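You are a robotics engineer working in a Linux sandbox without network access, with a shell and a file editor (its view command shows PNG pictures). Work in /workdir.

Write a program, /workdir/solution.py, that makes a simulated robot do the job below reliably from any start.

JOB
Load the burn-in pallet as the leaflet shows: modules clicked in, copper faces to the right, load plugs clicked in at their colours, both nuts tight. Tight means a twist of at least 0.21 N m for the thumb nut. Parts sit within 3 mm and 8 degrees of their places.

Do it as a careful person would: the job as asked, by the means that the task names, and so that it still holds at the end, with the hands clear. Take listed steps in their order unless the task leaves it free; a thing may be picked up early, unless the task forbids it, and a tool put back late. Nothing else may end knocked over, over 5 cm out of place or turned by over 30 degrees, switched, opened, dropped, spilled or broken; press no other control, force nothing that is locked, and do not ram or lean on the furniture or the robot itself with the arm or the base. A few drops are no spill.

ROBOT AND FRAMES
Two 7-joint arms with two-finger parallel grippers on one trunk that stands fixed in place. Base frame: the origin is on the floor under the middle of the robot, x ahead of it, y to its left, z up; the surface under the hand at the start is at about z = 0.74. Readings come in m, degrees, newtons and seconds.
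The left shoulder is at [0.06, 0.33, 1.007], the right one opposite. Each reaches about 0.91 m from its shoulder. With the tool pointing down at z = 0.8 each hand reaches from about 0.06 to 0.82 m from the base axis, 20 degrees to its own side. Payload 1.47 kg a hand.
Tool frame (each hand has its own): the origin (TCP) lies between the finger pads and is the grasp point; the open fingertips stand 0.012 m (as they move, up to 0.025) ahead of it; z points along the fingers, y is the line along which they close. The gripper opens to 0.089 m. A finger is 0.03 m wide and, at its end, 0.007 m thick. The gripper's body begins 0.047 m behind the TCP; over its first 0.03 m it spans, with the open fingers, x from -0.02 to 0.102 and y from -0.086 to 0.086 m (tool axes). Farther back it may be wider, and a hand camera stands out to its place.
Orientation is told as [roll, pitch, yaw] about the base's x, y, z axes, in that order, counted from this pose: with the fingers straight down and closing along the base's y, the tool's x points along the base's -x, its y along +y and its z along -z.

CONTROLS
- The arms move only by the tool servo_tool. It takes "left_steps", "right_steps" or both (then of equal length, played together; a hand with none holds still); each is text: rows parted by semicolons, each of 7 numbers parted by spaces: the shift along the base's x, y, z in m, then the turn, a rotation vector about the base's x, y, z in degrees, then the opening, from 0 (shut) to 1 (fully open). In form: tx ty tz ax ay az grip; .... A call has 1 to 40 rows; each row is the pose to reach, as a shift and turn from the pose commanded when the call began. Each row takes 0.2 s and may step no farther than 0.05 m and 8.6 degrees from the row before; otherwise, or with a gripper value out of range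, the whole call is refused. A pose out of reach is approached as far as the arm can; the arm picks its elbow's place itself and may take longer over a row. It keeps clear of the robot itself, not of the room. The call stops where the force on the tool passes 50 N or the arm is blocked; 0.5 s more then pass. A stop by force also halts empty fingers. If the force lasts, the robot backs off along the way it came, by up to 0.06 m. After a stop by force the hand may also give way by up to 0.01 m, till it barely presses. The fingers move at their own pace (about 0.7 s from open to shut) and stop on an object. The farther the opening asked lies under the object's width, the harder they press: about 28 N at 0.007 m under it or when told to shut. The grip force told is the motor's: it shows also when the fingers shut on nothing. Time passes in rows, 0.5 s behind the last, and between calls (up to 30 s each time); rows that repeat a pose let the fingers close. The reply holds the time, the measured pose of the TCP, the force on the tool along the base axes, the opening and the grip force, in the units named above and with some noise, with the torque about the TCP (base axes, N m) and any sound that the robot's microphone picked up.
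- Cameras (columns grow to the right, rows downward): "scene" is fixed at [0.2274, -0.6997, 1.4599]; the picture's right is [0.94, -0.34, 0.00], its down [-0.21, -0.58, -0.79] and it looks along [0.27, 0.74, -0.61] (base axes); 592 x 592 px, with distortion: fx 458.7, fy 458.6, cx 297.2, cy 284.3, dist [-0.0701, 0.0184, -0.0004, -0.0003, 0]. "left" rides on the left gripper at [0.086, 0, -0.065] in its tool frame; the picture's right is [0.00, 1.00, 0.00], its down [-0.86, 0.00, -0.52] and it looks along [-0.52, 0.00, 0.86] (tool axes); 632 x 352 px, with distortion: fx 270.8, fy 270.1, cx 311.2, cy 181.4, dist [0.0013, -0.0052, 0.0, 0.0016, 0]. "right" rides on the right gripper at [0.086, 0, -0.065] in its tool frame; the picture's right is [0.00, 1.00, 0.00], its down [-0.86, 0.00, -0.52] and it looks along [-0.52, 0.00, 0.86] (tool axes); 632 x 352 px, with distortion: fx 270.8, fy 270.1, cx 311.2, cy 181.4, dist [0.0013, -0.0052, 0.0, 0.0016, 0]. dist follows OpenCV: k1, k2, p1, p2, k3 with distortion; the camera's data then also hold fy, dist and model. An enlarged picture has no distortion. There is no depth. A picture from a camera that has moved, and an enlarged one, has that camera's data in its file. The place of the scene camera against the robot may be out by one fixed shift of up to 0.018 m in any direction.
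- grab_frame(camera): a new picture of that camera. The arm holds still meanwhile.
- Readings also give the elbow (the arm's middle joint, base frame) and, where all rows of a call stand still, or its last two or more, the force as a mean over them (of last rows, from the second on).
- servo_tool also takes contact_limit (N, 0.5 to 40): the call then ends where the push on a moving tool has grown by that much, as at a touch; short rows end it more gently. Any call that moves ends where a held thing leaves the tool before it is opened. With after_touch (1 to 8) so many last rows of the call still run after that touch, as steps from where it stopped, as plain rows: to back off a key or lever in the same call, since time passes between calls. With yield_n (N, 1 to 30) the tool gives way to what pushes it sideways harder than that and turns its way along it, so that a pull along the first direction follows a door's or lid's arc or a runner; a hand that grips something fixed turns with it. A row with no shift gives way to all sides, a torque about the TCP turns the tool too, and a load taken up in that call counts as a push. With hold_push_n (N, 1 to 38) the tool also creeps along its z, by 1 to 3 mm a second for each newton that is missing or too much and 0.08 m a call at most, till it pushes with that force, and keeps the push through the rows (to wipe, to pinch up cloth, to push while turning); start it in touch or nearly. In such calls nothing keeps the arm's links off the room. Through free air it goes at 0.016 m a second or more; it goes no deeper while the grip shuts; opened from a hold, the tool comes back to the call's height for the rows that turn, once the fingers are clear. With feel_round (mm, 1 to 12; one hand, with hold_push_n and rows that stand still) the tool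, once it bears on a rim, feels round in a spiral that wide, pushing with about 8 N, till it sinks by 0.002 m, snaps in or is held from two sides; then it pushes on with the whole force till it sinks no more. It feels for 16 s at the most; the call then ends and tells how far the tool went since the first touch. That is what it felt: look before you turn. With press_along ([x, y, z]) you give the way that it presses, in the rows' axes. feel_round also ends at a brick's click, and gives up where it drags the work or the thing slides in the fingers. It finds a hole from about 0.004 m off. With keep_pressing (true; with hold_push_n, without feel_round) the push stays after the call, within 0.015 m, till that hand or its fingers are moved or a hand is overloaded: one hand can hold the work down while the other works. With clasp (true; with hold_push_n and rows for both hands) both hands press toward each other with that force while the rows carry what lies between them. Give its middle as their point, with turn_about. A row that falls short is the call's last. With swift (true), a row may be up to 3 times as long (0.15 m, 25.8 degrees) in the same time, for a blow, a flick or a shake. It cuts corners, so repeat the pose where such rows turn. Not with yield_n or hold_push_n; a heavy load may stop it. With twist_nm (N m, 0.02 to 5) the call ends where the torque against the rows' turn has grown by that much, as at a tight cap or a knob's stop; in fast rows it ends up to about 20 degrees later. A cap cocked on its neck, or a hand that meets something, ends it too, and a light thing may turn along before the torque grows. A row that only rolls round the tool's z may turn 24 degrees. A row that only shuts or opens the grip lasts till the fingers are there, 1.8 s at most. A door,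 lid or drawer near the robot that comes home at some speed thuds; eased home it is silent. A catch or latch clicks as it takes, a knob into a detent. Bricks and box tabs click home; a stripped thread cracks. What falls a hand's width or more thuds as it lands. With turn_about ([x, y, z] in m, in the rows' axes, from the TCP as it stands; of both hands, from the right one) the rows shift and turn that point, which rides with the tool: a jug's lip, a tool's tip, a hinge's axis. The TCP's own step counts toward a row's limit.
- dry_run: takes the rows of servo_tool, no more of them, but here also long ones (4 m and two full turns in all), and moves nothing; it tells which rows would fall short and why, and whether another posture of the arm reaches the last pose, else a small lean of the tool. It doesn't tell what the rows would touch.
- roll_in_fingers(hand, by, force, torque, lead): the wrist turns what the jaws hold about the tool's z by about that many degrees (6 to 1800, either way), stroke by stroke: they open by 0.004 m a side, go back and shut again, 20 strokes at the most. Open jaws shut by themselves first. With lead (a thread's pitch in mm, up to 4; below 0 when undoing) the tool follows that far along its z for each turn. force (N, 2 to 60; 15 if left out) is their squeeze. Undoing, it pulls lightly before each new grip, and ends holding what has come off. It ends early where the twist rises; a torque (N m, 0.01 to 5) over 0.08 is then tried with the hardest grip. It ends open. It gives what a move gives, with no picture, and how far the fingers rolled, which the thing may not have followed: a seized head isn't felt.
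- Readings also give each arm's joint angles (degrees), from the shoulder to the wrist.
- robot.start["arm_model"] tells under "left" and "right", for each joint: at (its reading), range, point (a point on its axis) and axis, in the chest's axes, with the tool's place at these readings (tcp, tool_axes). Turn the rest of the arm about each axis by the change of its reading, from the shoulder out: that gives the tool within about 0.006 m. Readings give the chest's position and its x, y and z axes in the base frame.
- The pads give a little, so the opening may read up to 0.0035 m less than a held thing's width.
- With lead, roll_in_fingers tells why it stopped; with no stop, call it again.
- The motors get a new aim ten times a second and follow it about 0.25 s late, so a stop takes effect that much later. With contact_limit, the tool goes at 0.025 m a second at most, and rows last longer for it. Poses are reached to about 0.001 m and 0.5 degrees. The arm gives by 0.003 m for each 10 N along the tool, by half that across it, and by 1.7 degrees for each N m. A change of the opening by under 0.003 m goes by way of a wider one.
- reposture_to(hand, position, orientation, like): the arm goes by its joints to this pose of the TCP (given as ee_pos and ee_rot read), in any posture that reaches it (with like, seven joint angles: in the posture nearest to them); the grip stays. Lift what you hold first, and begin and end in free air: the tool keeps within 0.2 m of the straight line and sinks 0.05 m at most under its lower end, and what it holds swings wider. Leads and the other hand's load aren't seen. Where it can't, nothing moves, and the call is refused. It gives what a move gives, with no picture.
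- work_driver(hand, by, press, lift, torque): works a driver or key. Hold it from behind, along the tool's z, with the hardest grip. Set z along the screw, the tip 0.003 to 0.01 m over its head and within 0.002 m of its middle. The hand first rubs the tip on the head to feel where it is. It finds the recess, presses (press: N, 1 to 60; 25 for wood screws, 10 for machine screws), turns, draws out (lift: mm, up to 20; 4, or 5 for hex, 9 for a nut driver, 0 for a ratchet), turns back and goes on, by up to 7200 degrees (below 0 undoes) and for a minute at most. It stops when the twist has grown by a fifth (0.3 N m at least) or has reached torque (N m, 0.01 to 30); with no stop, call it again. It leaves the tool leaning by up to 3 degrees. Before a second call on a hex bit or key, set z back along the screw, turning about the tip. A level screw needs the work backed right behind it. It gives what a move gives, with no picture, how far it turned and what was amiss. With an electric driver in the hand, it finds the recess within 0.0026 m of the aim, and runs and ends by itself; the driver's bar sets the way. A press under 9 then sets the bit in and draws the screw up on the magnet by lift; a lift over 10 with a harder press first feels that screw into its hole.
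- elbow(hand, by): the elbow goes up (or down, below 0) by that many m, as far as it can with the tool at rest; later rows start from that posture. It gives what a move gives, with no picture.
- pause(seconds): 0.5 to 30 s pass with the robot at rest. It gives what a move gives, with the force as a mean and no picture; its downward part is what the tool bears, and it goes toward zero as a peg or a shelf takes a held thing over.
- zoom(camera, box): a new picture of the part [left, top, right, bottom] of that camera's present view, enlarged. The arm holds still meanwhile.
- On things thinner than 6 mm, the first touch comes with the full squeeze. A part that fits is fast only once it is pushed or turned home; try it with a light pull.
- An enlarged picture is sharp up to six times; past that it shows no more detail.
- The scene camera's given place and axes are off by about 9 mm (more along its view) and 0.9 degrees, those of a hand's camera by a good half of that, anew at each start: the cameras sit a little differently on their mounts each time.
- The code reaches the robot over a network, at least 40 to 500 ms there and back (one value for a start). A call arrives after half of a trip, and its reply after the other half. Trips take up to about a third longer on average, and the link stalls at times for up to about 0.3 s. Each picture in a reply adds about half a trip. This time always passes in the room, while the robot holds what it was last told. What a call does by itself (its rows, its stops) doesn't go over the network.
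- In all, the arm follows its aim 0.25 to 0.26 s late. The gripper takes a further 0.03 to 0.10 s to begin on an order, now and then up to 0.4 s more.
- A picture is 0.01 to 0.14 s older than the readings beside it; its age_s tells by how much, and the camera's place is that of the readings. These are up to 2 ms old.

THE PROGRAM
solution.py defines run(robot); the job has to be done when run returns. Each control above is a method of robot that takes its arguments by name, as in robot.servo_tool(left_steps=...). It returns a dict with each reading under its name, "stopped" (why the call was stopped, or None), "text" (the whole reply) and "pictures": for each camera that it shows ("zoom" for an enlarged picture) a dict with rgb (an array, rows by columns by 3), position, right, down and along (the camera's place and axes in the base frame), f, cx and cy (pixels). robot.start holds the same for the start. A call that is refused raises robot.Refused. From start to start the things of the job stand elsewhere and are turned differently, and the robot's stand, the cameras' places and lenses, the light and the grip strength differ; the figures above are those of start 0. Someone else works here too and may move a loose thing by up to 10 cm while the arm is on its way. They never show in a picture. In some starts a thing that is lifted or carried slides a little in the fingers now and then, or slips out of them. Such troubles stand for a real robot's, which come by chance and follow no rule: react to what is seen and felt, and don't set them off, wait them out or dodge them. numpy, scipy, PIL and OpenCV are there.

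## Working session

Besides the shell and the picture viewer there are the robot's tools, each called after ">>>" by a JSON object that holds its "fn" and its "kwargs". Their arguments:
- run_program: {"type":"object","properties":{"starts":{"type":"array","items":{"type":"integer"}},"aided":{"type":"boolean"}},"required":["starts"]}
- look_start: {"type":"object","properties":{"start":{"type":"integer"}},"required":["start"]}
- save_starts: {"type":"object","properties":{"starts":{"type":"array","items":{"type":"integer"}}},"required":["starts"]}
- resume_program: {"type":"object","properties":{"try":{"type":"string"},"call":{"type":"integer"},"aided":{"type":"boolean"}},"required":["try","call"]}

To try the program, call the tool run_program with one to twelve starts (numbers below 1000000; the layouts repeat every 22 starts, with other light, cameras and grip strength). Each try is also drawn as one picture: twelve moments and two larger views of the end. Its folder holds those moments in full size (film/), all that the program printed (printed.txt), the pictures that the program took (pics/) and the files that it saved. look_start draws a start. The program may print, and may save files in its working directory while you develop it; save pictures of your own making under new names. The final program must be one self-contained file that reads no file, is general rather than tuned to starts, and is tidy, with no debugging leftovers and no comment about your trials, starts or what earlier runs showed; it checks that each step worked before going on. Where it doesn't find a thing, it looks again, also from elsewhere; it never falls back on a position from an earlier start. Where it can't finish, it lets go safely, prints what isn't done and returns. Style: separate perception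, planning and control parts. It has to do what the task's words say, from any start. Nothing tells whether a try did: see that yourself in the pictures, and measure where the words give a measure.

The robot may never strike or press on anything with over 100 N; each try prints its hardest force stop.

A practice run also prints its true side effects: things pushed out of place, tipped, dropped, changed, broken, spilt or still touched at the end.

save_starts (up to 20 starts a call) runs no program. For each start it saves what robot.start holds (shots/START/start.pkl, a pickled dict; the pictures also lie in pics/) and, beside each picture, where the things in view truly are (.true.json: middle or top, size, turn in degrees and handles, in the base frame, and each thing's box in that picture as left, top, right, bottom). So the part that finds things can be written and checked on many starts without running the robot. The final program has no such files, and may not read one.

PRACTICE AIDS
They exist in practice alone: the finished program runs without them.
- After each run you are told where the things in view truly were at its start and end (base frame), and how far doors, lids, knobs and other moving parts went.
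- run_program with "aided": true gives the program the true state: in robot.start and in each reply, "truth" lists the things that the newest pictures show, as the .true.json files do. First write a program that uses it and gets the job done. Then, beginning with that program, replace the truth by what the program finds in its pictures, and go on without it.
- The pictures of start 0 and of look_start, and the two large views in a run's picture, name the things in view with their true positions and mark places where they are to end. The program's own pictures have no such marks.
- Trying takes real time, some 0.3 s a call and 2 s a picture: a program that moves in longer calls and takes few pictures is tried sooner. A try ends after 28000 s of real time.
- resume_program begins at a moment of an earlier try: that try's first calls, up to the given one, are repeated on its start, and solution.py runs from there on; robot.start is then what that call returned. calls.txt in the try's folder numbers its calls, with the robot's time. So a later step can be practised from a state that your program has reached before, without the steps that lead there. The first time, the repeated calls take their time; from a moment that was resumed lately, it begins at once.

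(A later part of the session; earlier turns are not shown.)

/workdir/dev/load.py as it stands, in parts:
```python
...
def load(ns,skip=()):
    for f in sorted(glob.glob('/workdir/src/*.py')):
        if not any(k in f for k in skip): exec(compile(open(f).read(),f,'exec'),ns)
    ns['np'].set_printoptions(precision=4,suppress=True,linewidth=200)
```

```bash
cd /workdir; grep -h "== END\|== MEM" runs/019_start*/log.txt; grep -n "MISHAP" runs/019_start11/log.txt runs/019_start14/log.txt | cut -c1-150; grep -c pop runs/019_start*/log.txt
```

```text
== MEM 441
== END t 1625 real 2127 cpu 138
== MEM 482
== END t 2279 real 2832 cpu 232
== MEM 418
== END t 1390 real 1894 cpu 121
== MEM 454
== END t 1589 real 2197 cpu 143
== MEM 493
== END t 2086 real 2618 cpu 211
== MEM 498
== END t 2134 real 2951 cpu 461
runs/019_start11/log.txt:246:!! MISHAP the heat sink is not in its seat [533.6 189.8 792.5]
runs/019_start11/log.txt:294:!! MISHAP the heat sink is not in its seat [555.2 142.4 792.5]
runs/019_start11/log.txt:332:!! MISHAP the heat sink slipped out of the fingers [ 778.1 -291.4  786.4]
runs/019_start11/log.txt:367:!! MISHAP the heat sink slipped out of the fingers [ 707.6 -158.4  887.9]
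runs/019_start11/log.txt:479:!! MISHAP the heat sink slipped out of the fingers [500.  -35.9 890.5]
runs/019_start11/log.txt:555:!! MISHAP the way is blocked [316.9 168.2 801.1]
runs/019_start11/log.txt:586:!! MISHAP the way is blocked [317.5 168.9 802. ]
runs/019_start11/log.txt:616:!! MISHAP the way is blocked [317.3 169.1 801.1]
runs/019_start11/log.txt:647:!! MISHAP the way is blocked [314.9 170.2 802. ]
runs/019_start11/log.txt:676:!! MISHAP the way is blocked [317.2 169.  801.1]
runs/019_start11/log.txt:707:!! MISHAP the way is blocked [317.5 168.9 802. ]
runs/019_start14/log.txt:169:!! MISHAP the power module slipped out of the fingers [498.6 126.  891.5]
runs/019_start14/log.txt:227:!! MISHAP the way is blocked [ 357.7 -176.5  821.4]
runs/019_start14/log.txt:256:!! MISHAP the way is blocked [ 357.9 -176.8  874.5]
runs/019_start14/log.txt:288:!! MISHAP the way is blocked [ 351.  -180.1  874.5]
runs/019_start14/log.txt:319:!! MISHAP the way is blocked [ 357.5 -176.7  874.5]
runs/019_start14/log.txt:350:!! MISHAP the way is blocked [ 350.8 -180.4  874.5]
runs/019_start14/log.txt:429:!! MISHAP the heat sink is not where it was [ 599.1 -268.3  767. ]
runs/019_start14/log.txt:515:!! MISHAP the heat sink slipped out of the fingers [ 513.1 -413.6  887.4]
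runs/019_start14/log.txt:556:!! MISHAP the heat sink slipped out of the fingers [ 478.1 -160.7  886.8]
runs/019_start14/log.txt:866:!! MISHAP the sleeve slipped out of the fingers [609.8 166.2 894.5]
runs/019_start10/log.txt:0
runs/019_start11/log.txt:0
runs/019_start12/log.txt:0
runs/019_start13/log.txt:0
runs/019_start14/log.txt:0
runs/019_start15/log.txt:0
```

```bash
cd /workdir; for s in 10 12 13; do echo START $s; awk '/== BREAKAWAY/{f=1} f' runs/019_start$s/log.txt | grep -v "^  #" | grep "torque\|==\|prove" | cut -c1-80 | awk '{ if ($2=="torque") { gsub(/[\[\],]/," "); printf "%s ", $5; if (NF>6) printf "(STOP) " } else print "\n" $0 }'; done
```

```text
START 10

== BREAKAWAY before proof
0.02 0.1 0.2 -0.04 -0.15 -0.06 0.09 -0.24 -0.21 -0.19 -0.13 
== TIGHTEN
0.16 0.19 0.18 0.14 0.22 0.23 0.11 0.19 0.21 0.26 0.33 0.04 0.26 0.24 0.13 0.27 0.33 0.06 0.36 0.32 0.26 0.36 0.2 0.38 0.24 0.0 0.03 -0.1 -0.04 0.09 -0.07 0.02 -0.12 0.02 0.12 0.04 -0.03 (STOP) 0.06 0.04 (STOP) 0.08 0.2 0.16 0.15 0.19 0.14 0.2 0.28 
  = prove_tight True cpu0.1
-0.06 0.0 (STOP) 0.01 0.17 0.07 0.31 
  = prove_tight True cpu0.0

== MEM 441

== END t 1625 real 2127 cpu 138
START 12

== BREAKAWAY before proof
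0.1 0.0 -0.1 -0.05 -0.14 -0.14 -0.14 -0.18 -0.06 -0.04 0.01 
== TIGHTEN
0.34 0.12 0.41 0.26 0.32 0.28 0.37 0.26 0.21 0.24 0.34 0.12 0.33 0.07 0.27 0.2 0.24 0.22 0.2 0.14 0.13 0.19 0.07 0.12 0.07 -0.01 (STOP) 0.02 0.08 0.07 0.1 0.16 0.25 0.3 
  = prove_tight True cpu0.0
0.09 0.07 (STOP) -0.04 0.22 0.13 0.31 
  = prove_tight True cpu0.0

== MEM 418

== END t 1390 real 1894 cpu 121
START 13

== BREAKAWAY before proof
0.18 0.08 0.0 -0.15 -0.1 -0.07 -0.08 -0.03 -0.04 -0.2 -0.28 
== TIGHTEN
0.17 0.28 0.24 0.33 0.34 0.2 0.38 0.38 0.18 0.42 0.4 0.36 0.3 0.18 0.35 0.42 0.28 0.51 0.15 0.27 0.25 0.25 0.3 0.26 0.16 0.13 0.11 0.02 0.16 0.06 -0.02 0.11 0.23 0.1 0.17 0.1 -0.03 (STOP) -0.12 0.04 (STOP) 0.03 -0.12 0.12 0.11 0.17 0.35 
  = prove_tight True cpu0.1
-0.07 0.0 (STOP) -0.12 0.2 0.23 0.26 0.06 0.19 0.23 0.11 0.2 0.25 0.01 (STOP) 0.05 0.02 (STOP) 0.11 0.22 0.31 
  = prove_tight True cpu0.1

== MEM 454

== END t 1589 real 2197 cpu 143
```

```bash
cd /workdir; awk '/== BREAKAWAY/{f=1} f' runs/019_start10/log.txt | head -150 | cut -c1-150 | paste - - | awk '{print}' | cut -c1-220 | sed 's/servo//; s/  */ /g' | head -75
```

```text
== BREAKAWAY before proof	 = torque [-0.06, -0.09, 0.02] None
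 #442 1483s r n2 [ 573.1 -173.7 861.8] [0.1, 0.2, -129.4] F [-0.5 -0. 0.2] w29.0 q 	 = torque [-0.15, -0.1, 0.1] None
 #443 1485s r n2 [ 573.1 -173.7 861.8] [0.1, 0.2, -129.4] F [-0.7 0.8 0.6] w29.0 q 	 = torque [-0.09, -0.12, 0.2] None
 #444 1486s r n2 [ 573.1 -173.7 861.8] [0.2, 0.2, -129.4] F [-1.2 0.8 0.4] w29.0 q 	 = torque [-0.13, -0.03, -0.04] None
 #445 1488s r n2 [ 573.1 -173.7 861.8] [0.2, 0.1, -129.1] F [-0.8 0.1 -0.6] w29.0 q 	 = torque [-0.05, 0.03, -0.15] None
 #446 1489s r n2 [ 573.1 -173.7 861.8] [0.2, 0.1, -128.9] F [-0.2 1.1 -0.2] w29.0 q 	 = torque [-0.07, -0.09, -0.06] None
 #447 1490s r n2 [ 573.2 -173.7 861.8] [-0.1, 0.2, -128.6] F [1. 0.7 0.6] w28.9 q 	 = torque [-0.11, -0.1, 0.09] None
 #448 1492s r n2 [ 573.2 -173.7 861.8] [-0.1, 0.2, -128.5] F [0. 0.4 0.6] w28.9 q 	 = torque [0.08, 0.01, -0.24] None
 #449 1493s r n2 [ 573.1 -173.8 861.6] [-0.2, 0.2, -125.8] F [-0.8 1.3 0.3] w29.0 q 	 = torque [-0.07, -0.08, -0.21] None
 #450 1494s r n2 [ 573.1 -173.8 861.6] [-0.2, 0.2, -122.4] F [-2.5 1.1 0.6] w29.0 q 	 = torque [0.09, 0.11, -0.19] None
 #451 1496s r n2 [ 573.1 -173.8 861.6] [-0.2, 0.3, -119.6] F [-0.3 -0.5 0. ] w29.0 q 	 = torque [0.02, 0.13, -0.13] None
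 #452 1497s r n2 [ 573.2 -173.8 861.6] [-0.3, 0.2, -116.4] F [ 0.3 1. -0.1] w29.0 q 	== TIGHTEN
 = torque [0.01, -0.02, 0.16] None	 #453 1498s r n2 [ 573.1 -173.7 861.5] [-0.1, 0.1, -116.9] F [0. 0.2 0.8] w29.0 q 
 = torque [-0.03, 0.02, 0.19] None	 #454 1500s r n2 [ 573.2 -173.6 861.5] [-0.2, 0.0, -117.8] F [0.3 0.9 0.7] w28.8 q 
 = torque [0.02, 0.01, 0.18] None	 #455 1501s r n2 [ 573.2 -173.6 861.4] [-0.2, 0.0, -118.9] F [ 0.7 0.4 -0.3] w28.8 q 
 = torque [0.07, 0.02, 0.14] None	 #456 1502s r n2 [ 573.2 -173.6 861.4] [-0.2, 0.1, -119.7] F [ 2.9 1.6 -0.3] w28.8 q 
 = torque [0.02, -0.05, 0.22] None	 #457 1504s r n2 [ 573.2 -173.6 861.4] [-0.2, 0.2, -120.7] F [ 0.7 -0.5 0.5] w28.8 q 
 = torque [-0.01, 0.04, 0.23] None	 #458 1505s r n2 [ 573.2 -173.6 861.4] [-0.3, 0.1, -121.7] F [-1.3 1.4 -0.5] w28.8 q 
 = torque [0.2, 0.15, 0.11] None	 #459 1507s r n2 [ 573.2 -173.6 861.3] [-0.1, 0.1, -122.8] F [ 0.6 0.9 -0.1] w28.8 q 
 = torque [0.02, 0.03, 0.19] None	 #460 1508s r n2 [ 573.2 -173.6 861.3] [-0.1, 0.2, -123.5] F [2.8 1.6 0.4] w28.8 q 
 = torque [0.12, 0.07, 0.21] None	 #461 1509s r n2 [ 573.1 -173.3 861.2] [-0.2, 0.2, -124.7] F [ 0.4 -0.7 0.6] w28.8 q 
 = torque [0.02, 0.05, 0.26] None	 #462 1511s r n2 [ 573.1 -173.4 861.2] [-0.3, 0.2, -125.5] F [ 0. -0.4 0.5] w29.4 q 
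 = torque [-0.02, 0.01, 0.33] None	 #463 1512s r n2 [ 573.1 -173.4 861.2] [-0.3, 0.3, -126.6] F [2.3 1.5 0. ] w29.4 q 
 = torque [0.12, -0.01, 0.04] None	 #464 1513s r n2 [ 573.1 -173.4 861.2] [-0.3, 0.4, -126.9] F [ 2.6 1.1 -0.2] w29.4 q 
 = torque [0.11, -0.02, 0.26] None	 #465 1515s r n2 [ 573.1 -173.3 861.1] [-0.2, 0.2, -127.7] F [ 3. 2.2 -1. ] w29.4 q 
 = torque [0.14, 0.04, 0.24] None	 #466 1517s r n2 [ 573.1 -173.4 861.1] [-0.3, 0.2, -128.7] F [0.5 1.1 0.6] w29.4 q 
 = torque [-0.07, -0.05, 0.13] None	 #467 1519s r n2 [ 573.1 -173.5 861. ] [-0.4, 0.2, -129.9] F [ 1.8 0.7 -2.1] w29.4 q 
 = torque [0.19, 0.02, 0.27] None	 #468 1520s r n2 [ 573.1 -173.4 861. ] [-0.3, 0.2, -130.6] F [ 1.3 0.2 -3.3] w29.4 q 
 = torque [-0.11, -0.03, 0.33] None	 #469 1522s r n2 [ 573.2 -173.4 861. ] [-0.4, 0.2, -131.7] F [ 0.2 0.5 -3.4] w29.4 q 
 = torque [0.1, 0.08, 0.06] None	 #470 1523s r n2 [ 573.2 -173.4 861. ] [-0.3, 0.2, -132.0] F [ 0.8 -0.8 -3.2] w29.4 q 
 = torque [-0.09, 0.0, 0.36] None	 #471 1524s r n2 [ 573.3 -173.3 861. ] [-0.3, 0.2, -133.0] F [ 0.5 0.2 -1.4] w29.4 q 
 = torque [-0.08, 0.0, 0.32] None	 #472 1526s r n2 [ 573.3 -173.3 861. ] [-0.3, 0.2, -133.2] F [-0.5 0.7 -0.9] w29.4 q 
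 = torque [-0.02, -0.05, 0.26] None	 #473 1527s r n2 [ 573.3 -173.3 861. ] [-0.3, 0.2, -133.3] F [ 0.9 0.4 -0.4] w29.4 q 
 = torque [-0.01, -0.1, 0.36] None	 #474 1529s r n2 [ 573.2 -173.3 860.9] [-0.3, 0.2, -134.2] F [ 2.4 1.4 -2.9] w29.4 q 
 = torque [-0.07, -0.07, 0.2] None	 #475 1530s r n2 [ 573.2 -173.4 860.9] [-0.3, 0.2, -134.4] F [ 3.1 2.3 -2.9] w29.4 q 
 = torque [0.09, 0.01, 0.38] None	 #476 1531s r n2 [ 573.2 -173.2 860.9] [0.0, 0.2, -135.4] F [ 1.7 0.9 -3.2] w29.5 q 
 = torque [0.11, 0.07, 0.24] None	 #477 1533s r n2 [ 573.2 -173.2 860.8] [0.0, 0.2, -135.7] F [ 1.2 0.7 -3.4] w29.5 q 
 = torque [-0.01, -0.01, 0.0] None	 #478 1538s r n20 twist_n=0.28 [ 572.7 -173.8 860.4] [-0.2, -0.3, -155.7] F [-1. 0.3 -3.3] w29.3 q [ 13 19 4 110 -1 50 -6] 
 = torque [-0.01, 0.03, 0.03] None	 #479 1540s r n2 [ 572.8 -173.8 860.4] [-0.2, -0.4, -156.3] F [-1.9 1.9 -2.6] w29.3 q 
 = torque [0.06, 0.05, -0.1] None	 #480 1541s r n2 [ 572.8 -173.8 860.5] [-0.2, -0.4, -156.4] F [-1. 2.6 -2.1] w29.3 q 
 = torque [-0.09, 0.0, -0.04] None	 #481 1542s r n2 [ 572.8 -173.8 860.5] [-0.3, -0.4, -156.4] F [-1.4 1.7 -3.6] w29.3 q 
 = torque [0.02, 0.03, 0.09] None	 #482 1544s r n2 [ 572.8 -173.8 860.5] [0.0, -0.3, -156.9] F [-2.5 1.7 -3.3] w29.3 q 
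 = torque [0.17, 0.14, -0.07] None	 #483 1545s r n2 [ 572.8 -173.8 860.5] [0.0, -0.3, -157.0] F [ 0. 1.2 -3.1] w29.3 q 
 = torque [0.0, -0.07, 0.02] None	 #484 1546s r n2 [ 572.7 -173.8 860.5] [-0.1, 0.2, -157.4] F [-0.5 0.6 -4.2] w29.3 q 
 = torque [-0.1, -0.04, -0.12] None	 #485 1548s r n2 [ 572.7 -173.8 860.5] [-0.2, 0.2, -157.6] F [-0.1 1. -4.4] w29.3 q 
 = torque [0.05, -0.03, 0.02] None	 #486 1549s r n2 [ 572.7 -173.8 860.5] [-0.2, 0.1, -157.9] F [-0.2 -0.1 -3.2] w29.3 q 
 = torque [-0.07, 0.0, 0.12] None	 #487 1550s r n2 [ 572.7 -173.9 860.6] [-0.3, 0.1, -158.1] F [ 0.8 -0.1 -2.7] w29.3 q 
 = torque [0.06, 0.02, 0.04] None	 #488 1552s r n2 [ 572.7 -173.8 860.6] [-0.3, 0.1, -158.2] F [ 0.4 1.2 -2.9] w29.3 q 
 = torque [0.0, 0.0, -0.03] the twist at the wrist rose to the torque asked for	 #489 1574s roll_ r n1 by=1440.0 [ 572.7 -173.4 858. ] [0.0, 0.3, 136.5] F [ 0. 0.1 -0.1] w44.1 q ['fingers rolled: 61.0', 'strokes: 4
 = run_down 90.0 cpu0.0	 = torque [-0.11, 0.19, 0.06] None
 #490 1576s r n2 [ 572.6 -173.4 858.1] [0.0, 0.3, 136.6] F [-0.1 0.1 0.2] w29.0 q 	 = torque [0.1, -0.2, 0.04] stopped in row 3 (right hand): the torque grew by the amount asked; the commanded pose is now th
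 #491 1577s r n20 twist_n=0.28 [ 572.5 -173.3 858. ] [0.0, 0.3, 135.7] F [ 0.1 -0.5 0.6] w29.0 q [ 22 19 -5 110 2 49 60] ['stopped in r	 = torque [-0.12, 0.18, 0.08] None
 #492 1579s r n2 [ 572.5 -173.3 858. ] [0.0, 0.3, 135.9] F [ 1.4 0.1 -0.3] w29.0 q 	 = torque [0.13, -0.1, 0.2] None
 #493 1580s r n2 [ 572.5 -173.3 857.9] [0.1, 0.3, 135.8] F [-2. -1.1 1.5] w29.0 q 	 = torque [-0.09, 0.25, 0.16] None
 #494 1582s r n2 [ 572.5 -173.3 857.9] [0.1, 0.3, 135.6] F [ 0.1 -1.2 1.2] w29.0 q 	 = torque [-0.11, 0.21, 0.15] None
 #495 1583s r n2 [ 572.5 -173.3 857.9] [0.1, 0.3, 135.5] F [0.6 0.5 0.2] w29.0 q 	 = torque [0.06, -0.1, 0.19] None
 #496 1584s r n2 [ 572.5 -173.2 857.8] [0.1, 0.3, 135.2] F [-2.3 -0.9 1.9] w29.0 q 	 = torque [-0.11, 0.19, 0.14] None
 #497 1586s r n2 [ 572.5 -173.2 857.8] [0.1, 0.4, 135.0] F [-0.8 -0.6 1. ] w29.0 q 	 = torque [-0.05, 0.2, 0.2] None
 #498 1587s r n2 [ 572.5 -173.2 857.8] [0.1, 0.4, 134.6] F [-0.9 0.1 0.6] w29.0 q 	 = torque [-0.05, 0.03, 0.28] None
 #499 1588s r n2 [ 572.5 -173.2 857.7] [0.1, 0.4, 134.4] F [ 2.1 0.2 -0.3] w29.0 q 	 = prove_tight True cpu0.1
 #500 1590s r n2 [ 572.5 -173.2 857.7] [0.1, 0.4, 133.8] F [-0. -0.1 -0. ] w45.9 q 	 #501 1592s servo r n6 [ 572.4 -173. 892.7] [0.1, 0.4, 133.9] F [0.1 0.7 0.1] w45.9 q 
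> secure thumb nut@P(544.6 124.6 831.7 y-39.6 t0.0)	> park 
 #502 1596s r n14 [ 300.7 -549.9 1058.9] [-0.1, -0.2, 144.7] F [-0.1 0. 0.5] w45.9 q [ 0 -36 -31 128 -18 84 11] 	 #503 1598s repos r n1 [ 299.9 -549.5 1060. ] [-0.1, 0.0, 144.8] F [-0.7 -0.7 1.1] w45.9 q
 #504 1602s l n15 [544.7 123.8 892. ] [0.0, 0.1, 140.6] F [-0.6 -0.6 -0.8] w45.5 q [ -9 18 35 110 -12 55 -7] 	 #505 zoom l 
 = follow_pallet True d[-0.1 0.2 0. ] r[0. 0. 0.1] sup 0.77 n 264	 #506 1606s l n10 contact=3.0 [544. 125.1 861.8] [0.0, 0.1, 140.7] F [ 0. -0.1 -0.2] w45.5 q 
 = torque [0.13, -0.08, -0.06] None	 #507 1608s l n2 [544. 125. 862.1] [-0.1, 0.2, 140.6] F [ 0.2 0.2 -0.1] w29.3 q 
 = torque [0.07, -0.12, 0.0] stopped in row 4 (left hand): the torque grew by the amount asked; the commanded pose is now the measured one	 #508 1610s l n20 twist_n=0.28 [544. 125. 862.1] [0.0, 0.2, 137.5] F [-
 = torque [0.16, -0.11, 0.01] None	 #509 1611s l n2 [544. 125. 862.1] [0.0, 0.2, 137.6] F [ 0.8 -0.5 0.6] w28.6 q 
 = torque [0.13, -0.09, 0.17] None	 #510 1613s l n2 [544. 125. 862.1] [0.0, 0.2, 137.4] F [ 0.5 -0.7 0. ] w28.6 q 
 = torque [0.14, -0.1, 0.07] None	 #511 1614s l n2 [544. 125. 862.1] [0.0, 0.2, 137.3] F [-1. -0.1 0.2] w28.6 q 
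 = torque [-0.1, 0.07, 0.31] None	 #512 1615s l n2 [544. 125. 862.1] [-0.1, 0.2, 137.1] F [ 0.2 -0.1 0.2] w28.6 q 
 = prove_tight True cpu0.0	 #513 1617s l n2 [544. 125.1 862.1] [0.0, 0.2, 136.6] F [-0.1 -0.1 -0.2] w46.3 q 
 #514 1619s l n6 [544. 125.1 892. ] [-0.1, 0.2, 136.6] F [-0.4 -0.7 0.4] w46.3 q 	> park 
 #515 1624s l n15 [ 300. 549.3 1060.1] [-0.1, 0.1, -145.0] F [-0.5 0.4 0.7] w46.3 q [-44 -30 1 129 0 80 -8] 	 #516 1625s repos l n1 [ 300.1 549.3 1060.2] [-0.1, 0.1, -145.0] F [ 0.3 -0.4 -0.2] w46.3 
== MEM 441	== END t 1625 real 2127 cpu 138
```

```bash
cd /workdir; grep -c crack runs/019_start*/log.txt; cat > dev/v1.py <<'E'
import pickle,glob,sys
for d in sorted(glob.glob('/workdir/runs/01[89]_start*')):
    f=open(d+'/replies.pkl','rb'); out=[]; g=[]
    while True:
        try: n,name,kw,r=pickle.load(f)
        except EOFError: break
        if name=='servo_tool':
            for h in ('left','right'):
                if h+'_steps' in kw and r[h+'_grip_force']>10 and r[h+'_gripper_width']>.01: g.append((h,r[h+'_grip_force']))
        if name=='roll_in_fingers':
            out.append('%s %d:%s/%s %s'%(kw['hand'][0],kw['by'],r.get('fingers rolled'),r.get('strokes'),(r['stopped'] or '')[-22:]))
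            last=r
    import numpy as np
    print(d[-12:],[round(float(np.median([x for k,x in g if k==h] or [0])),1) for h in ('left','right')],out)
print(last['text'][-900:])
E
python3 dev/v1.py; grep -n "def nut_shape" -A14 src/21_things.py
```

```text
runs/019_start10/log.txt:0
runs/019_start11/log.txt:0
runs/019_start12/log.txt:0
runs/019_start13/log.txt:0
runs/019_start14/log.txt:0
runs/019_start15/log.txt:0
s/018_start0 [27.9, 27.9] []
s/018_start4 [27.9, 27.8] ['l 1800:1080.0/7 ', 'l 1800:900.0/6 ', 'l 1130:184.0/4 o the torque asked for', 'r 1800:1080.0/7 ', 'r 1800:900.0/6 ', 'r 1130:208.0/4 o the torque asked for', 'l 1440:2.0/2 o the torque asked for']
s/018_start6 [28.0, 27.8] []
s/018_start7 [27.9, 27.9] []
s/018_start8 [26.9, 26.8] ['r 1800:1030.0/7 ', 'r 1800:900.0/6 ', 'r 1180:229.0/4 o the torque asked for', 'l 1800:1120.0/7 ', 'l 1800:890.0/6 ', 'l 1100:135.0/3 o the torque asked for', 'r 1440:60.0/4 o the torque asked for']
s/018_start9 [27.9, 27.9] ['r 1800:1090.0/7 ', 'r 1800:1062.0/8 o the torque asked for', 'l 1800:1110.0/7 ', 'l 1800:900.0/6 ', 'l 1100:135.0/3 o the torque asked for']
/019_start10 [27.9, 27.9] ['l 1800:1070.0/7 ', 'l 1800:900.0/6 ', 'l 1140:208.0/4 o the torque asked for', 'r 1800:1090.0/7 ', 'r 1800:1062.0/8 o the torque asked for', 'r 1440:61.0/4 o the torque asked for']
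/019_start11 [27.9, 27.9] ['l 1800:1070.0/7 ', 'l 1800:900.0/6 ', 'l 1140:208.0/4 o the torque asked for', 'r 1800:1070.0/7 ', 'r 1800:910.0/6 ', 'r 1130:184.0/4 o the torque asked for', 'r 1440:1.0/2 o the torque asked for']
/019_start12 [27.9, 27.9] ['r 1800:1030.0/7 ', 'r 1800:910.0/6 ', 'r 1170:234.0/4 o the torque asked for', 'l 1800:1110.0/7 ', 'l 1800:1031.0/8 o the torque asked for']
/019_start13 [27.9, 27.9] ['r 1800:1080.0/7 ', 'r 1800:900.0/6 ', 'r 1130:184.0/4 o the torque asked for', 'l 1800:1100.0/7 ', 'l 1800:890.0/6 ', 'l 1120:184.0/4 o the torque asked for', 'r 1440:1.0/2 o the torque asked for', 'l 1440:372.0/8 o the torque asked for']
/019_start14 [27.9, 27.9] ['l 1800:1080.0/7 ', 'l 1800:900.0/6 ', 'l 1130:184.0/4 o the torque asked for', 'r 1800:1040.0/7 ', 'r 1800:900.0/6 ', 'r 1170:233.0/4 o the torque asked for', 'r 1440:1.0/2 o the torque asked for']
/019_start15 [27.9, 27.8] ['l 1800:1120.0/7 ', 'l 1800:900.0/6 ', 'l 1090:135.0/3 o the torque asked for', 'r 1800:1020.0/7 ', 'r 1800:900.0/6 ', 'r 1190:259.0/4 o the torque asked for', 'l 1440:1.0/2 o the torque asked for']
time_s: 2102.0
left_ee_pos: [0.492, -0.0798, 0.8606]
left_ee_rot: [0.1, 0.4, 132.7]
left_force: [-0.2, -0.3, 0.0]
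left_mean force: [0.13, 0.21, 0.02]
left_ft_torque: [-0.03, 0.03, 0.0]
left_gripper_width: 0.0441
left_grip_force: 0.1
left_joint angles: [3.9, 41.7, 51.5, 92.6, -35.6, 63.0, 17.6]
left_elbow: [0.2753, 0.2726, 1.2032]
right_ee_pos: [0.3, -0.5502, 1.0602]
right_ee_rot: [0.0, 0.3, 145.2]
right_force: [-0.1, 0.9, -1.2]
right_mean force: [-0.02, -0.28, -0.07]
right_ft_torque: [0.01, 0.01, -0.02]
right_gripper_width: 0.0462
right_grip_force: 0.1
right_joint angles: [-43.5, -30.2, 0.7, 129.7, 0.4, 80.2, -8.1]
right_elbow: [-0.0145, -0.2596, 1.2881]
chest position: [-0.0001, -0.0001, 1.0071]
chest axes: [[1.0, 0.0, 0.0], [0.0, 1.0, 0.0], [0.0, 0.0, 1.0]]
fingers rolled: 1.0
strokes: 2
stopped: the twist at the wrist rose to the torque asked for
121:def nut_shape():
122-    shape = Shape(2.0)
123-    shape.rod(0, 0, 7, 17, 15.0)
124-    shape.solid((-7, -7, 0), (7, 7, 6))
125-    shape.round_solid(14.5, 6, 18)
126-    shape.circle((0, 0, 18), 14.6, rim=True)
127-    shape.circle((0, 0, 18), 4.4, contrast=BRIGHTER)
128-    shape.circle((0, 0, 6), 14.6, -Z_AXIS)
129-    shape.circle((0, 0, 0), 4.4, -Z_AXIS)
130-    shape.paint("metal", -Z_AXIS, ring(8) * 12.5 + (0, 0, 6))
131-    shape.paint("grey", Z_AXIS, ring(8) * 9.5 + (0, 0, 18))
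132-    return shape.finish()
133-
134-
135-def bar_shape():
```

```bash
cd /workdir; sed -n '538,590p' runs/019_start11/log.txt | cut -c1-330; echo ......; sed -n '700,745p' runs/019_start11/log.txt | cut -c1-250
```

```text
  #320 957s servo r n20 contact=3.0 [336.4 157.  797.1] [0.1, -0.2, 150.0] F [ 0.8  0.1 -0.2] w31.9 q [ 37  32  25 105 -18  46 102] 
  #321 zoom r 
  = pose_in_fingers n 352 same cpu0.4
  = look_at_load blue load plug  cpu0.4
  #322 961s servo r n18 contact=3.0 [337.7 157.5 768.1] [0.1, -0.2, 150.0] F [-0.6 -1.1  0.8] w31.9 q [ 38  35  23 105 -19  42 103] ["stopped in row 11 (right hand): the force on the tool changed by as much as was asked; the commanded pose now lies on the row's li"]
  #323 962s servo r n2  [336.9 156.8 768.1] [0.1, -0.2, 150.0] F [-0.1  0.2 -0. ] w47.8 q  
  #324 964s servo r n6  [336.8 156.6 798.7] [0.1, -0.2, 150.0] F [-0.4  1.2 -0.5] w47.8 q  
== ADVANCE load plug call 324 t 964 real 1157 cpu 180
  = plan_next 104 cpu0.2
> run blue load plug@P(344.1 152.5 747.5 y-120.0 t90.0) Carry(fit right w32 c5.0 Stop(P(316.9 168.2 769.9 y150.0 t50.0) o48) Stop(P(501.6 4.2 800.9 y24.3 t40.0) o48)) 104
  #325 967s servo r n11  [321.5 165.8 887.1] [0.0, 37.8, 150.1] F [-0.2  0.  -0.8] w47.8 q  ['right hand out of reach, approached as far as the arm can: row 9 (row 9: the arm would meet the other arm; short by 0.002 m and 5.']
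> park 
  #326 972s servo r n20  [ 301.1 -548.3 1061.1] [0.0, -0.1, 144.8] F [0.9 0.  1.1] w47.8 q [ 33 -55 -46 126 -36  97  32] 
  #327 975s repos r n1  [ 300.4 -550.  1060.2] [-0.1, 0.0, 144.9] F [-0.3  0.  -0.5] w47.8 q [-43 -30   0 129   0  80  -7] 
> park 
  #328 980s servo r n20  [314.7  86.8 887.5] [-0.6, 44.4, 149.2] F [-0.3 -1.   1.1] w47.8 q [ 45  21  34 112 -54  78 136] ['right hand out of reach, approached as far as the arm can: row 18 (row 18: the arm would meet the other arm; short by 0.038 m and ']
  #329 982s servo r n3  [314.8  86.5 887.5] [-0.6, 44.4, 149.2] F [ 0.3  0.2 -0.1] w47.8 q  
!! MISHAP the way is blocked [316.9 168.2 801.1]
> refresh [316.9 168.2 801.1] load plug
> look_round [316.9 168.2 801.1]
> park 
  #330 986s servo r n18  [ 300.2 -547.7 1061.5] [0.1, -0.2, 145.1] F [-0.6 -0.2  0.6] w47.8 q [ 29 -52 -45 126 -34  95  29] 
  #331 989s repos r n1  [ 299.8 -550.4 1059.6] [0.2, 0.0, 144.9] F [ 1.1 -0.6 -0.7] w47.8 q [-43 -30   1 129   0  80  -7] 
  #332 993s servo l n12  [276.5 163.9 920.3] [-0.1, 31.1, -172.2] F [0.3 0.3 0.3] w0.0 q  
  #333 zoom l 
  #334 999s servo l n23  [308.7 149.2 924.7] [0.0, 10.1, 67.8] F [ 0.3  0.4 -0.2] w0.0 q [ 39 -31  -9 153   6  56 -84] 
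  #335 zoom l 
  #336 1006s servo l n26  [330.3 182.6 924.4] [-0.1, 10.0, -132.3] F [ 0.3  0.1 -0.8] w0.0 q [  0 -36  32 153  11  56  69] 
  #337 zoom l 
  = follow_pallet True d[-0.  -0.1  0. ] r[0.  0.  0.1] sup 0.84 n 1965
  = confirm blue load plug True views 3 match 0.61 d[0.3 0.7 0. ] r[-0.  -0.  -0.5]  cpu0.1
  = add: lacking [] 
== ADVANCE load plug call 337 t 1006 real 1188 cpu 182
  = plan_next 104 cpu0.1
> run blue load plug@P(344.3 153.2 747.5 y-120.5 t90.0) Carry(fit right w32 c5.0 Stop(P(317.5 168.9 771.0 y-30.5 t40.0) o48) Stop(P(500.7 3.6 800.6 y-155.7 t50.0) o42)) 104
> park 
  #338 1011s servo l n12  [ 298.8  553.2 1060.6] [-0.1, -0.2, -145.2] F [-0.7  0.6  0. ] w0.0 q  
  #339 1013s repos l n1  [ 299.9  550.5 1059.8] [-0.2, 0.0, -145.2] F [ 0.1  0.5 -1.2] w0.0 q [-43 -30   1 129   0  80  -8] 
  #340 1019s servo r n27  [316.4  69.7 896.3] [16.3, -30.9, -60.5] F [0.1 0.  1. ] w47.8 q [-45 -26 111 120 -12  54 -49] 
  #341 1021s servo r n5  [318.  144.7 896.5] [4.8, -38.5, -38.3] F [-0.5  0.  -0.3] w47.8 q  ['right hand out of reach, approached as far as the arm can: row 4 (row 4: the arm would meet the other arm; short by 0.024 m and 6.']
> park 
  #342 1027s servo r n26  [ 303.3 -453.  1037. ] [2.0, 5.3, 170.8] F [-0.3 -0.1  0.1] w47.8 q [-27 -46   0 144   0  76 -18] 
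  #343 1029s servo r n5  [ 299.  -546.7 1059.7] [0.2, -0.3, 144.7] F [-0.1 -0.2  0. ] w47.8 q  
  #344 1030s repos r n1  [ 300.5 -549.7 1059.7] [0.2, -0.2, 144.8] F [0.9 1.1 0.2] w47.8 q [-43 -29   1 129   0  80  -7] 
> park 
  #345 1037s servo r n27  [315.   69.8 896.2] [16.2, -30.9, -60.6] F [ 0.2  0.1 -0.7] w47.8 q [-45 -26 111 120 -11  54 -49] 
  #346 1038s servo r n5  [318.1 143.4 894.8] [5.4, -38.2, -39.4] F [-0.2  1.  -1.1] w47.8 q  ['right hand out of reach, approached as far as the arm can: row 4 (row 4: the arm would meet the other arm; short by 0.026 m and 7.']
  #347 1040s servo r n3  [318.3 143.1 895. ] [5.5, -38.2, -39.5] F [-0.1 -0.2 -0.1] w47.8 q  
!! MISHAP the way is blocked [317.5 168.9 802. ]
> refresh [317.5 168.9 802. ] load plug
> look_round [317.5 168.9 802. ]
> park 
  #348 1046s servo r n26  [ 301.  -473.1 1041.5] [1.1, 4.2, 164.9] F [ 0.1 -0.2  0.3] w47.8 q [-30 -43   0 142   0  77 -15] 
......
  #411 1243s servo r n26  [ 302.9 -475.6 1043.5] [1.3, 4.3, 164.8] F [0.4 0.1 0. ] w47.8 q [-30 -43   0 141   0  77 -15] 
  #412 1245s servo r n4  [ 299.5 -549.4 1060.2] [-0.2, 0.0, 145.2] F [-0.9 -1.  -0.1] w47.8 q  
  #413 1246s repos r n1  [ 300.3 -549.8 1060.5] [-0.2, 0.1, 145.3] F [-0.4  0.   0.3] w47.8 q [-43 -30   0 129   0  80  -8] 
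> park 
  #414 1252s servo r n26  [314.5  44.7 894.4] [18.9, -27.9, -66.8] F [-0.3 -1.   0.2] w47.8 q [-38 -22 104 126 -14  52 -43] 
  #415 1254s servo r n6  [318.6 144.8 894.7] [5.1, -38.4, -38.7] F [-0.3  0.3  0.4] w47.8 q  ['right hand out of reach, approached as far as the arm can: row 5 (row 5: the arm would meet the other arm; short by 0.025 m and 7.']
  #416 1256s servo r n3  [319.3 145.4 894.9] [5.2, -38.4, -38.8] F [-0.1  0.1  0.1] w47.8 q  
!! MISHAP the way is blocked [317.5 168.9 802. ]
> refresh [317.5 168.9 802. ] load plug
> look_round [317.5 168.9 802. ]
> park 
  #417 1262s servo r n27  [ 299.4 -476.4 1045. ] [1.0, 4.0, 164.3] F [-0.2 -0.5  0.1] w47.8 q [-28 -43  -2 141  -1  78 -13] 
  #418 1264s servo r n4  [ 299.7 -549.9 1060.4] [0.1, 0.2, 145.0] F [ 0.6  0.5 -0.4] w47.8 q  
  #419 1265s repos r n1  [ 299.8 -549.7 1060.1] [0.1, 0.1, 145.1] F [0.  0.8 1.2] w47.8 q [-43 -30   0 129   0  80  -7] 
  #420 1268s servo l n13  [291.7 138.8 917.6] [-0.3, 31.1, -132.1] F [1.1 0.3 0.8] w0.0 q [-19 -77  70 149  39  72  61] 
  #421 zoom l 
  #422 1275s servo l n27  [309.7 149.3 923.7] [0.4, 8.7, 74.1] F [ 0.9 -0.3  0.3] w0.0 q [  7 -33  21 152  23  59 -92] 
  #423 1276s servo l n2  [309.3 150.1 923. ] [0.1, 10.0, 67.8] F [-0.6 -0.3 -0.3] w0.0 q  
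  #424 zoom l 
  #425 1281s servo l n15  [333.6 158.6 924.5] [-0.2, 10.1, 147.8] F [-0.4  0.   0.3] w0.0 q [ -7 -43  38 156  33  54 -26] 
  #426 zoom l 
  = follow_pallet True d[0.  0.2 0. ] r[0. 0. 0.] sup 0.87 n 1881
  = confirm blue load plug True views 3 match 0.57 d[0.2 0.3 0. ] r[0.  0.  0.6]  cpu0.2
  = add: lacking [] 
== ADVANCE load plug call 426 t 1281 real 1425 cpu 195
  = plan_next 104 cpu3.1
> run blue load plug@P(344.5 153.6 747.5 y-119.8 t90.0) Carry(carry right w32 c10.3 Stop(P(332.3 160.5 767.5 y-29.8 t0.0) o48) Stop(P(424.5 -79.9 767.5 y-60.0 t0.0) o48)) 104
> park 
  #427 1289s servo l n13  [ 300.7  550.6 1061.6] [0.1, -0.1, -144.8] F [-0.9 -0.3 -0.2] w0.0 q [-48 -29   4 129   2  80  -9] 
  #428 1290s repos l n1  [ 299.7  550.2 1060. ] [0.1, -0.1, -144.9] F [ 0.1  0.1 -0.3] w0.0 q [-44 -29   1 129   0  80  -8] 
  #429 1296s servo r n22  [325.8  44.  882.3] [-0.1, -0.3, -60.6] F [-1.6  0.4 -0.4] w47.8 q [ 13   5  41 126  -5  49 -60] 
  #430 1298s servo r n5  [331.3 161.4 883.3] [-0.1, -0.2, -29.8] F [-0.8 -0.5  0.5] w47.8 q  
  #431 1302s servo r n18 contact=3.0 [332.6 160.4 797.1] [-0.1, -0.2, -29.9] F [ 0.1 -0.1  0.1] w47.8 q [ 27  36  38 104 -29  49 -69] 
  #432 zoom r 
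  = confirm blue load plug True views 1 match 0.75 d[0.3 0.1 0. ] r[-0.   0.   0.1]  cpu0.1
  #433 1306s servo r n10 contact=3.0 [331.7 161.2 768.5] [-0.1, -0.2, -29.8] F [-0.2  0.  -0.1] w47.8 q  
  #434 1307s servo r n2  [331.9 161.2 768.7] [-0.1, -0.2, -29.9] F [ 0.1  0.1 -0.1] w32.1 q  
  #435 zoom r 
  = squared_by_pads actual d[-0.5 -0.3  0.9] r[-0.1  0.2 -0.1] kept d[-0.5  0.   0.9] r[0.  0.2 0. ] cpu0.0
  #436 1309s servo r n4  [333.2 160.6 787.7] [0.0, -0.2, -29.8] F [ 0.4 -0.3 -0.6] w32.1 q  
> set_down Stop(P(424.5 -79.9 767.5 y-60.0 t0.0) o48)
  #437 1312s servo r n11  [425.3 -82.2 890.2] [0.0, 0.2, -59.9] F [-0.2 -0.5  0.3] w32.1 q  
  #438 1317s servo r n20 contact=3.0 [424.8 -80.2 797.4] [0.0, 0.3, -59.8] F [ 0.2 -0.4  0.2] w32.1 q [  0  13  34 134 -13  35 -76] 
  #439 zoom r 
  = pose_in_fingers n 298 same cpu0.0
  = look_at_load blue load plug  cpu0.0
```

```bash
cd /workdir; cat src/40_kinematics.py src/46_routes.py
```

```text
# =============================================================================
# Planning: what the arms can reach
# =============================================================================

TOOL_DOWN = np.diag([-1.0, 1.0, -1.0])
SHOULDER = {"left": np.array([0.06, 0.33, 1.007]), "right": np.array([0.06, -0.33, 1.007])}
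JOINT_SIGN = {"left": np.array([-1, 1, -1, 1, -1, 1, -1]), "right": np.ones(7)}
UPPER_ARM = np.array([0.0525, 0.0, 0.293])
FOREARM = np.array([-0.0775, 0.0, 0.3425])
WRIST_TO_TCP = np.array([-0.076, 0.0, 0.2468])
LONGEST_REACH = 0.641
JOINT_LOW = np.array([-165, -100, -165, 30, -120, -80, -160])
JOINT_HIGH = np.array([165, 105, 165, 172, 120, 160, 160])
LAST_JOINT_TRIALS = np.arange(-160.0, 161.0, 8.0)


def tool_rotation(yaw, tilt=0.0):
    """Fingers down, turned by yaw, then leaned by tilt so that the camera side rises."""
    return turn(Z_AXIS, yaw) @ turn(Y_AXIS, tilt) @ TOOL_DOWN


def _stacked_turn(axis, radians):
    i, j = ((1, 2), (2, 0), (0, 1))[axis]
    matrix = np.zeros(np.shape(radians) + (3, 3))
    matrix[..., axis, axis] = 1.0
    matrix[..., i, i] = matrix[..., j, j] = np.cos(radians)
    matrix[..., j, i] = np.sin(radians)
    matrix[..., i, j] = -np.sin(radians)
    return matrix


def best_postures(hand, poses):
    """For each tool pose the easiest posture and its strain, which is infinite where there is none."""
    R = np.array([pose.R for pose in poses]) @ np.diag([-1.0, -1.0, 1.0])
    p = np.array([pose.p for pose in poses]) - SHOULDER[hand]
    q7 = np.radians(LAST_JOINT_TRIALS)
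    R6 = R[:, None] @ _stacked_turn(2, -q7)
    wrist = p[:, None] - R6 @ WRIST_TO_TCP
    reach = np.linalg.norm(wrist, axis=2)
    a, b = np.linalg.norm(UPPER_ARM), np.linalg.norm(FOREARM)
    straight = np.arctan2(UPPER_ARM[0], UPPER_ARM[2]) - np.arctan2(FOREARM[0], FOREARM[2])
    q4 = straight + np.arccos(np.clip((reach ** 2 - a * a - b * b) / (2 * a * b), -1, 1))
    in_forearm = _stacked_turn(1, -q4) @ UPPER_ARM + FOREARM
    in_wrist = np.einsum("nkij,nki->nkj", R6, wrist)
    sine = -in_wrist[..., 1] / in_forearm[..., 0]
    q5 = np.arcsin(np.clip(sine, -1, 1))
    q6 = np.arctan2(in_forearm[..., 0] * np.cos(q5), in_forearm[..., 2])
    q6 -= np.arctan2(in_wrist[..., 0], in_wrist[..., 2])
    R3 = R6 @ _stacked_turn(1, -q6) @ _stacked_turn(2, -q5) @ _stacked_turn(1, -q4)
    q1, q3 = np.arctan2(R3[..., 1, 2], R3[..., 0, 2]), np.arctan2(R3[..., 2, 1], -R3[..., 2, 0])
    q2 = np.arccos(np.clip(R3[..., 2, 2], -1, 1))
    flip = np.abs(q3) > np.pi / 2
    q = np.stack([q1 + np.pi * flip, np.where(flip, -q2, q2), q3 + np.pi * flip, q4, q5, q6, q7 + 0 * q1], axis=2)
    q = wrap(np.degrees(q))
    elbow_height = (R3 @ UPPER_ARM)[..., 2]
    elbow_up = unit(R3 @ UPPER_ARM - wrist * (np.einsum("nki,nki->nk", R3 @ UPPER_ARM, wrist) / reach ** 2)[..., None])
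    valid = (reach < LONGEST_REACH) & (np.abs(sine) < 0.98) & ((q > JOINT_LOW) & (q < JOINT_HIGH)).all(axis=2)
    valid &= (elbow_height > -0.06) & (wrist[..., 2] > -0.16)
    strain = (1 - elbow_up[..., 2]) + 0.5 * (q[..., 4] / 90) ** 2 + 0.3 * (q[..., 6] / 160) ** 4
    strain += (np.maximum(reach - 0.59, 0) / 0.033) ** 2 + (np.maximum(q[..., 3] - 150, 0) / 20) ** 2
    strain = np.where(valid, strain, np.inf)
    best, rows = strain.argmin(axis=1), np.arange(len(poses))
    return q[rows, best] * JOINT_SIGN[hand], strain[rows, best]


def split_rotation(R):
    """A tool rotation as a lean from straight down (a rotation vector, radians) and a spin in degrees."""
    axis = np.cross(-Z_AXIS, R[:, 2])
    lean = unit(axis) * np.arctan2(np.linalg.norm(axis), -R[2, 2])
    return lean, Pose(R=Rotation.from_rotvec(-lean).as_matrix() @ R @ TOOL_DOWN).yaw


def bearing(hand, point):
    """The direction from a shoulder to a point, in degrees."""
    x, y, _ = point - SHOULDER[hand]
    return np.degrees(np.arctan2(y, x))


def wrist_bearing(hand, pose):
    return bearing(hand, pose.p - WRIST_TO_TCP[2] * pose.R[:, 2])


def wrist_spin(hand, pose, last_joint):
    """The tool's spin, unwrapped so that it agrees with an angle of the arm's last joint."""
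    expected = wrist_bearing(hand, pose) + 180.0 - last_joint * JOINT_SIGN[hand][6]
    return expected + wrap(split_rotation(pose.R)[1] - expected)


def swing_path(hand, start, last_joint, goal):
    """Poses along a straight line, spun the way round that keeps the last joint inside its range."""
    goal_joints, strain = best_postures(hand, [goal])
    spin_from = wrist_spin(hand, start, last_joint)
    spin_to = wrist_spin(hand, goal, goal_joints[0, 6] if np.isfinite(strain[0]) else 0.0)
    lean_from, lean_to = split_rotation(start.R)[0], split_rotation(goal.R)[0]
    swing = abs(spin_to - spin_from) + np.degrees(np.linalg.norm(lean_to - lean_from))
    steps = int(np.ceil(max(swing / 8.0, start.gap(goal)[0] / 0.046, 1)))
    path = []
    for s in np.linspace(0, 1, steps + 1)[1:]:
        lean = Rotation.from_rotvec(lean_from + s * (lean_to - lean_from)).as_matrix()
        path.append(Pose(start.p + s * (goal.p - start.p), lean @ tool_rotation(spin_from + s * (spin_to - spin_from))))
    return path
# =============================================================================
# Planning: routes and viewpoints
# =============================================================================

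ROUTE_MARGIN, SAFE_LEVEL = 0.014, 0.12
PARKED = {"left": Pose((0.30, 0.55, 1.06), tool_rotation(215)), "right": Pose((0.30, -0.55, 1.06), tool_rotation(145))}
SWEEP_LANES = {"left": (0.47, 0.17), "right": (-0.42, -0.12)}
SWEEP_STATIONS, SWEEP_HEIGHT = ((0.50, 12), (0.59, 31), (0.74, 31)), 1.08


def inward(hand, point):
    """The level direction from a point toward a shoulder."""
    return unit((SHOULDER[hand] - point) * (1, 1, 0))


def hover_over(tool, points, relief, floor, least):
    """The pose above a tool pose where all the points that ride with the tool clear a relief."""
    return tool.raised(max(least, sinking(tool(points), relief, floor) + 0.005))


def plan_route(hand, start, last_joint, goal, points, relief, floor):
    """A path for the points that ride with the tool: up, and across to above the goal.

    It passes over all that could stand on the bench, where the arm reaches that high.
    """
    allowed = max(0.0, *(sinking(pose(points), relief, floor) for pose in (start, goal)))
    routes = []
    for level, pull in grid((SAFE_LEVEL, SAFE_LEVEL / 2), (0.0, 0.05, 0.12, 0.2)):
        first, last = (pose.shifted(pull * inward(hand, pose.p)) for pose in (start, goal))
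        across = [first, *swing_path(hand, first, last_joint, last)]
        height = max(pose.p[2] + sinking(pose(points), relief, floor, level) for pose in across)
        across = [pose.raised(max(height - pose.p[2], 0.0)) for pose in across]
        ends = evenly_spaced([start, across[0]], 0.02, 8.0) + evenly_spaced([across[-1], goal], 0.02, 8.0)
        depth = max(sinking(pose(points), relief, floor) for pose in ends) - allowed
        beyond = np.isinf(best_postures(hand, across + ends)[1]).any()
        detour = max(height - floor - 0.2, 0.0) + pull / 2 + SAFE_LEVEL - level
        routes.append((100 * max(depth, 0.0) + beyond + detour, len(routes), [across[0], *across]))
        if routes[-1][0] < 0.025:
            break
    return min(routes)[2]


def sweep_poses(hand):
    """Tool poses from which a camera sees its half of the bench."""
    for y, stations in zip(SWEEP_LANES[hand], (SWEEP_STATIONS, SWEEP_STATIONS[::-1])):
        for x, tilt in stations:
            R = tool_rotation(180, tilt)
            yield Pose((x, y, SWEEP_HEIGHT) - R @ NOMINAL_CAMERA.p, R)


def calibration_poses(hand, pallet):
    """Tool poses from which a camera sees the pallet from different sides."""
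    middle = pallet(BOARD_TOP * MM * Z_AXIS)
    for swing, tilt, distance in ((0, 31, 0.26), (80, 5, 0.27), (0, -10, 0.25), (-80, 5, 0.27)):
        pose = viewing_pose(middle, distance, bearing(hand, middle) + 180 + swing, tilt)
        poses = [pose.shifted(pull * inward(hand, middle)) for pull in np.arange(0, 0.14, 0.012)]
        easy = np.flatnonzero(best_postures(hand, poses)[1] < 1.5)
        yield poses[easy[0] if len(easy) else -1]


def viewpoints(hand, point, distance, count, variant, points, relief, floor):
    """Tool poses from which a camera faces a point, from directions as different as the arm allows.

    Each variant begins with another direction.
    """
    ways = [*grid((31, 44, 10), (0, -40, 40, -80, 80)), *grid([55], (0, -30, 30))]
    for pull in np.arange(0, 0.6, 0.04):
        target = point + pull * unit((HANDY_SPOT[0], SHOULDER[hand][1], point[2]) - point)
        poses = [viewing_pose(target, distance, bearing(hand, target) + 180 + swing, tilt) for tilt, swing in ways]
        poses = [pose.raised(max(sinking(pose(points), relief, floor, SAFE_LEVEL), 0.0)) for pose in poses]
        poses = [pose for pose, strain in zip(poses, best_postures(hand, poses)[1]) if strain < 2.0]
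        if len(poses) > 2 * count:
            break
    eyes, chosen = np.array([pose(NOMINAL_CAMERA.p) for pose in poses]), [7 * variant % len(poses)]
    while len(chosen) < count:
        chosen.append(np.linalg.norm(eyes[:, None] - eyes[chosen], axis=2).min(axis=1).argmax())
    return [poses[index] for index in chosen]
```

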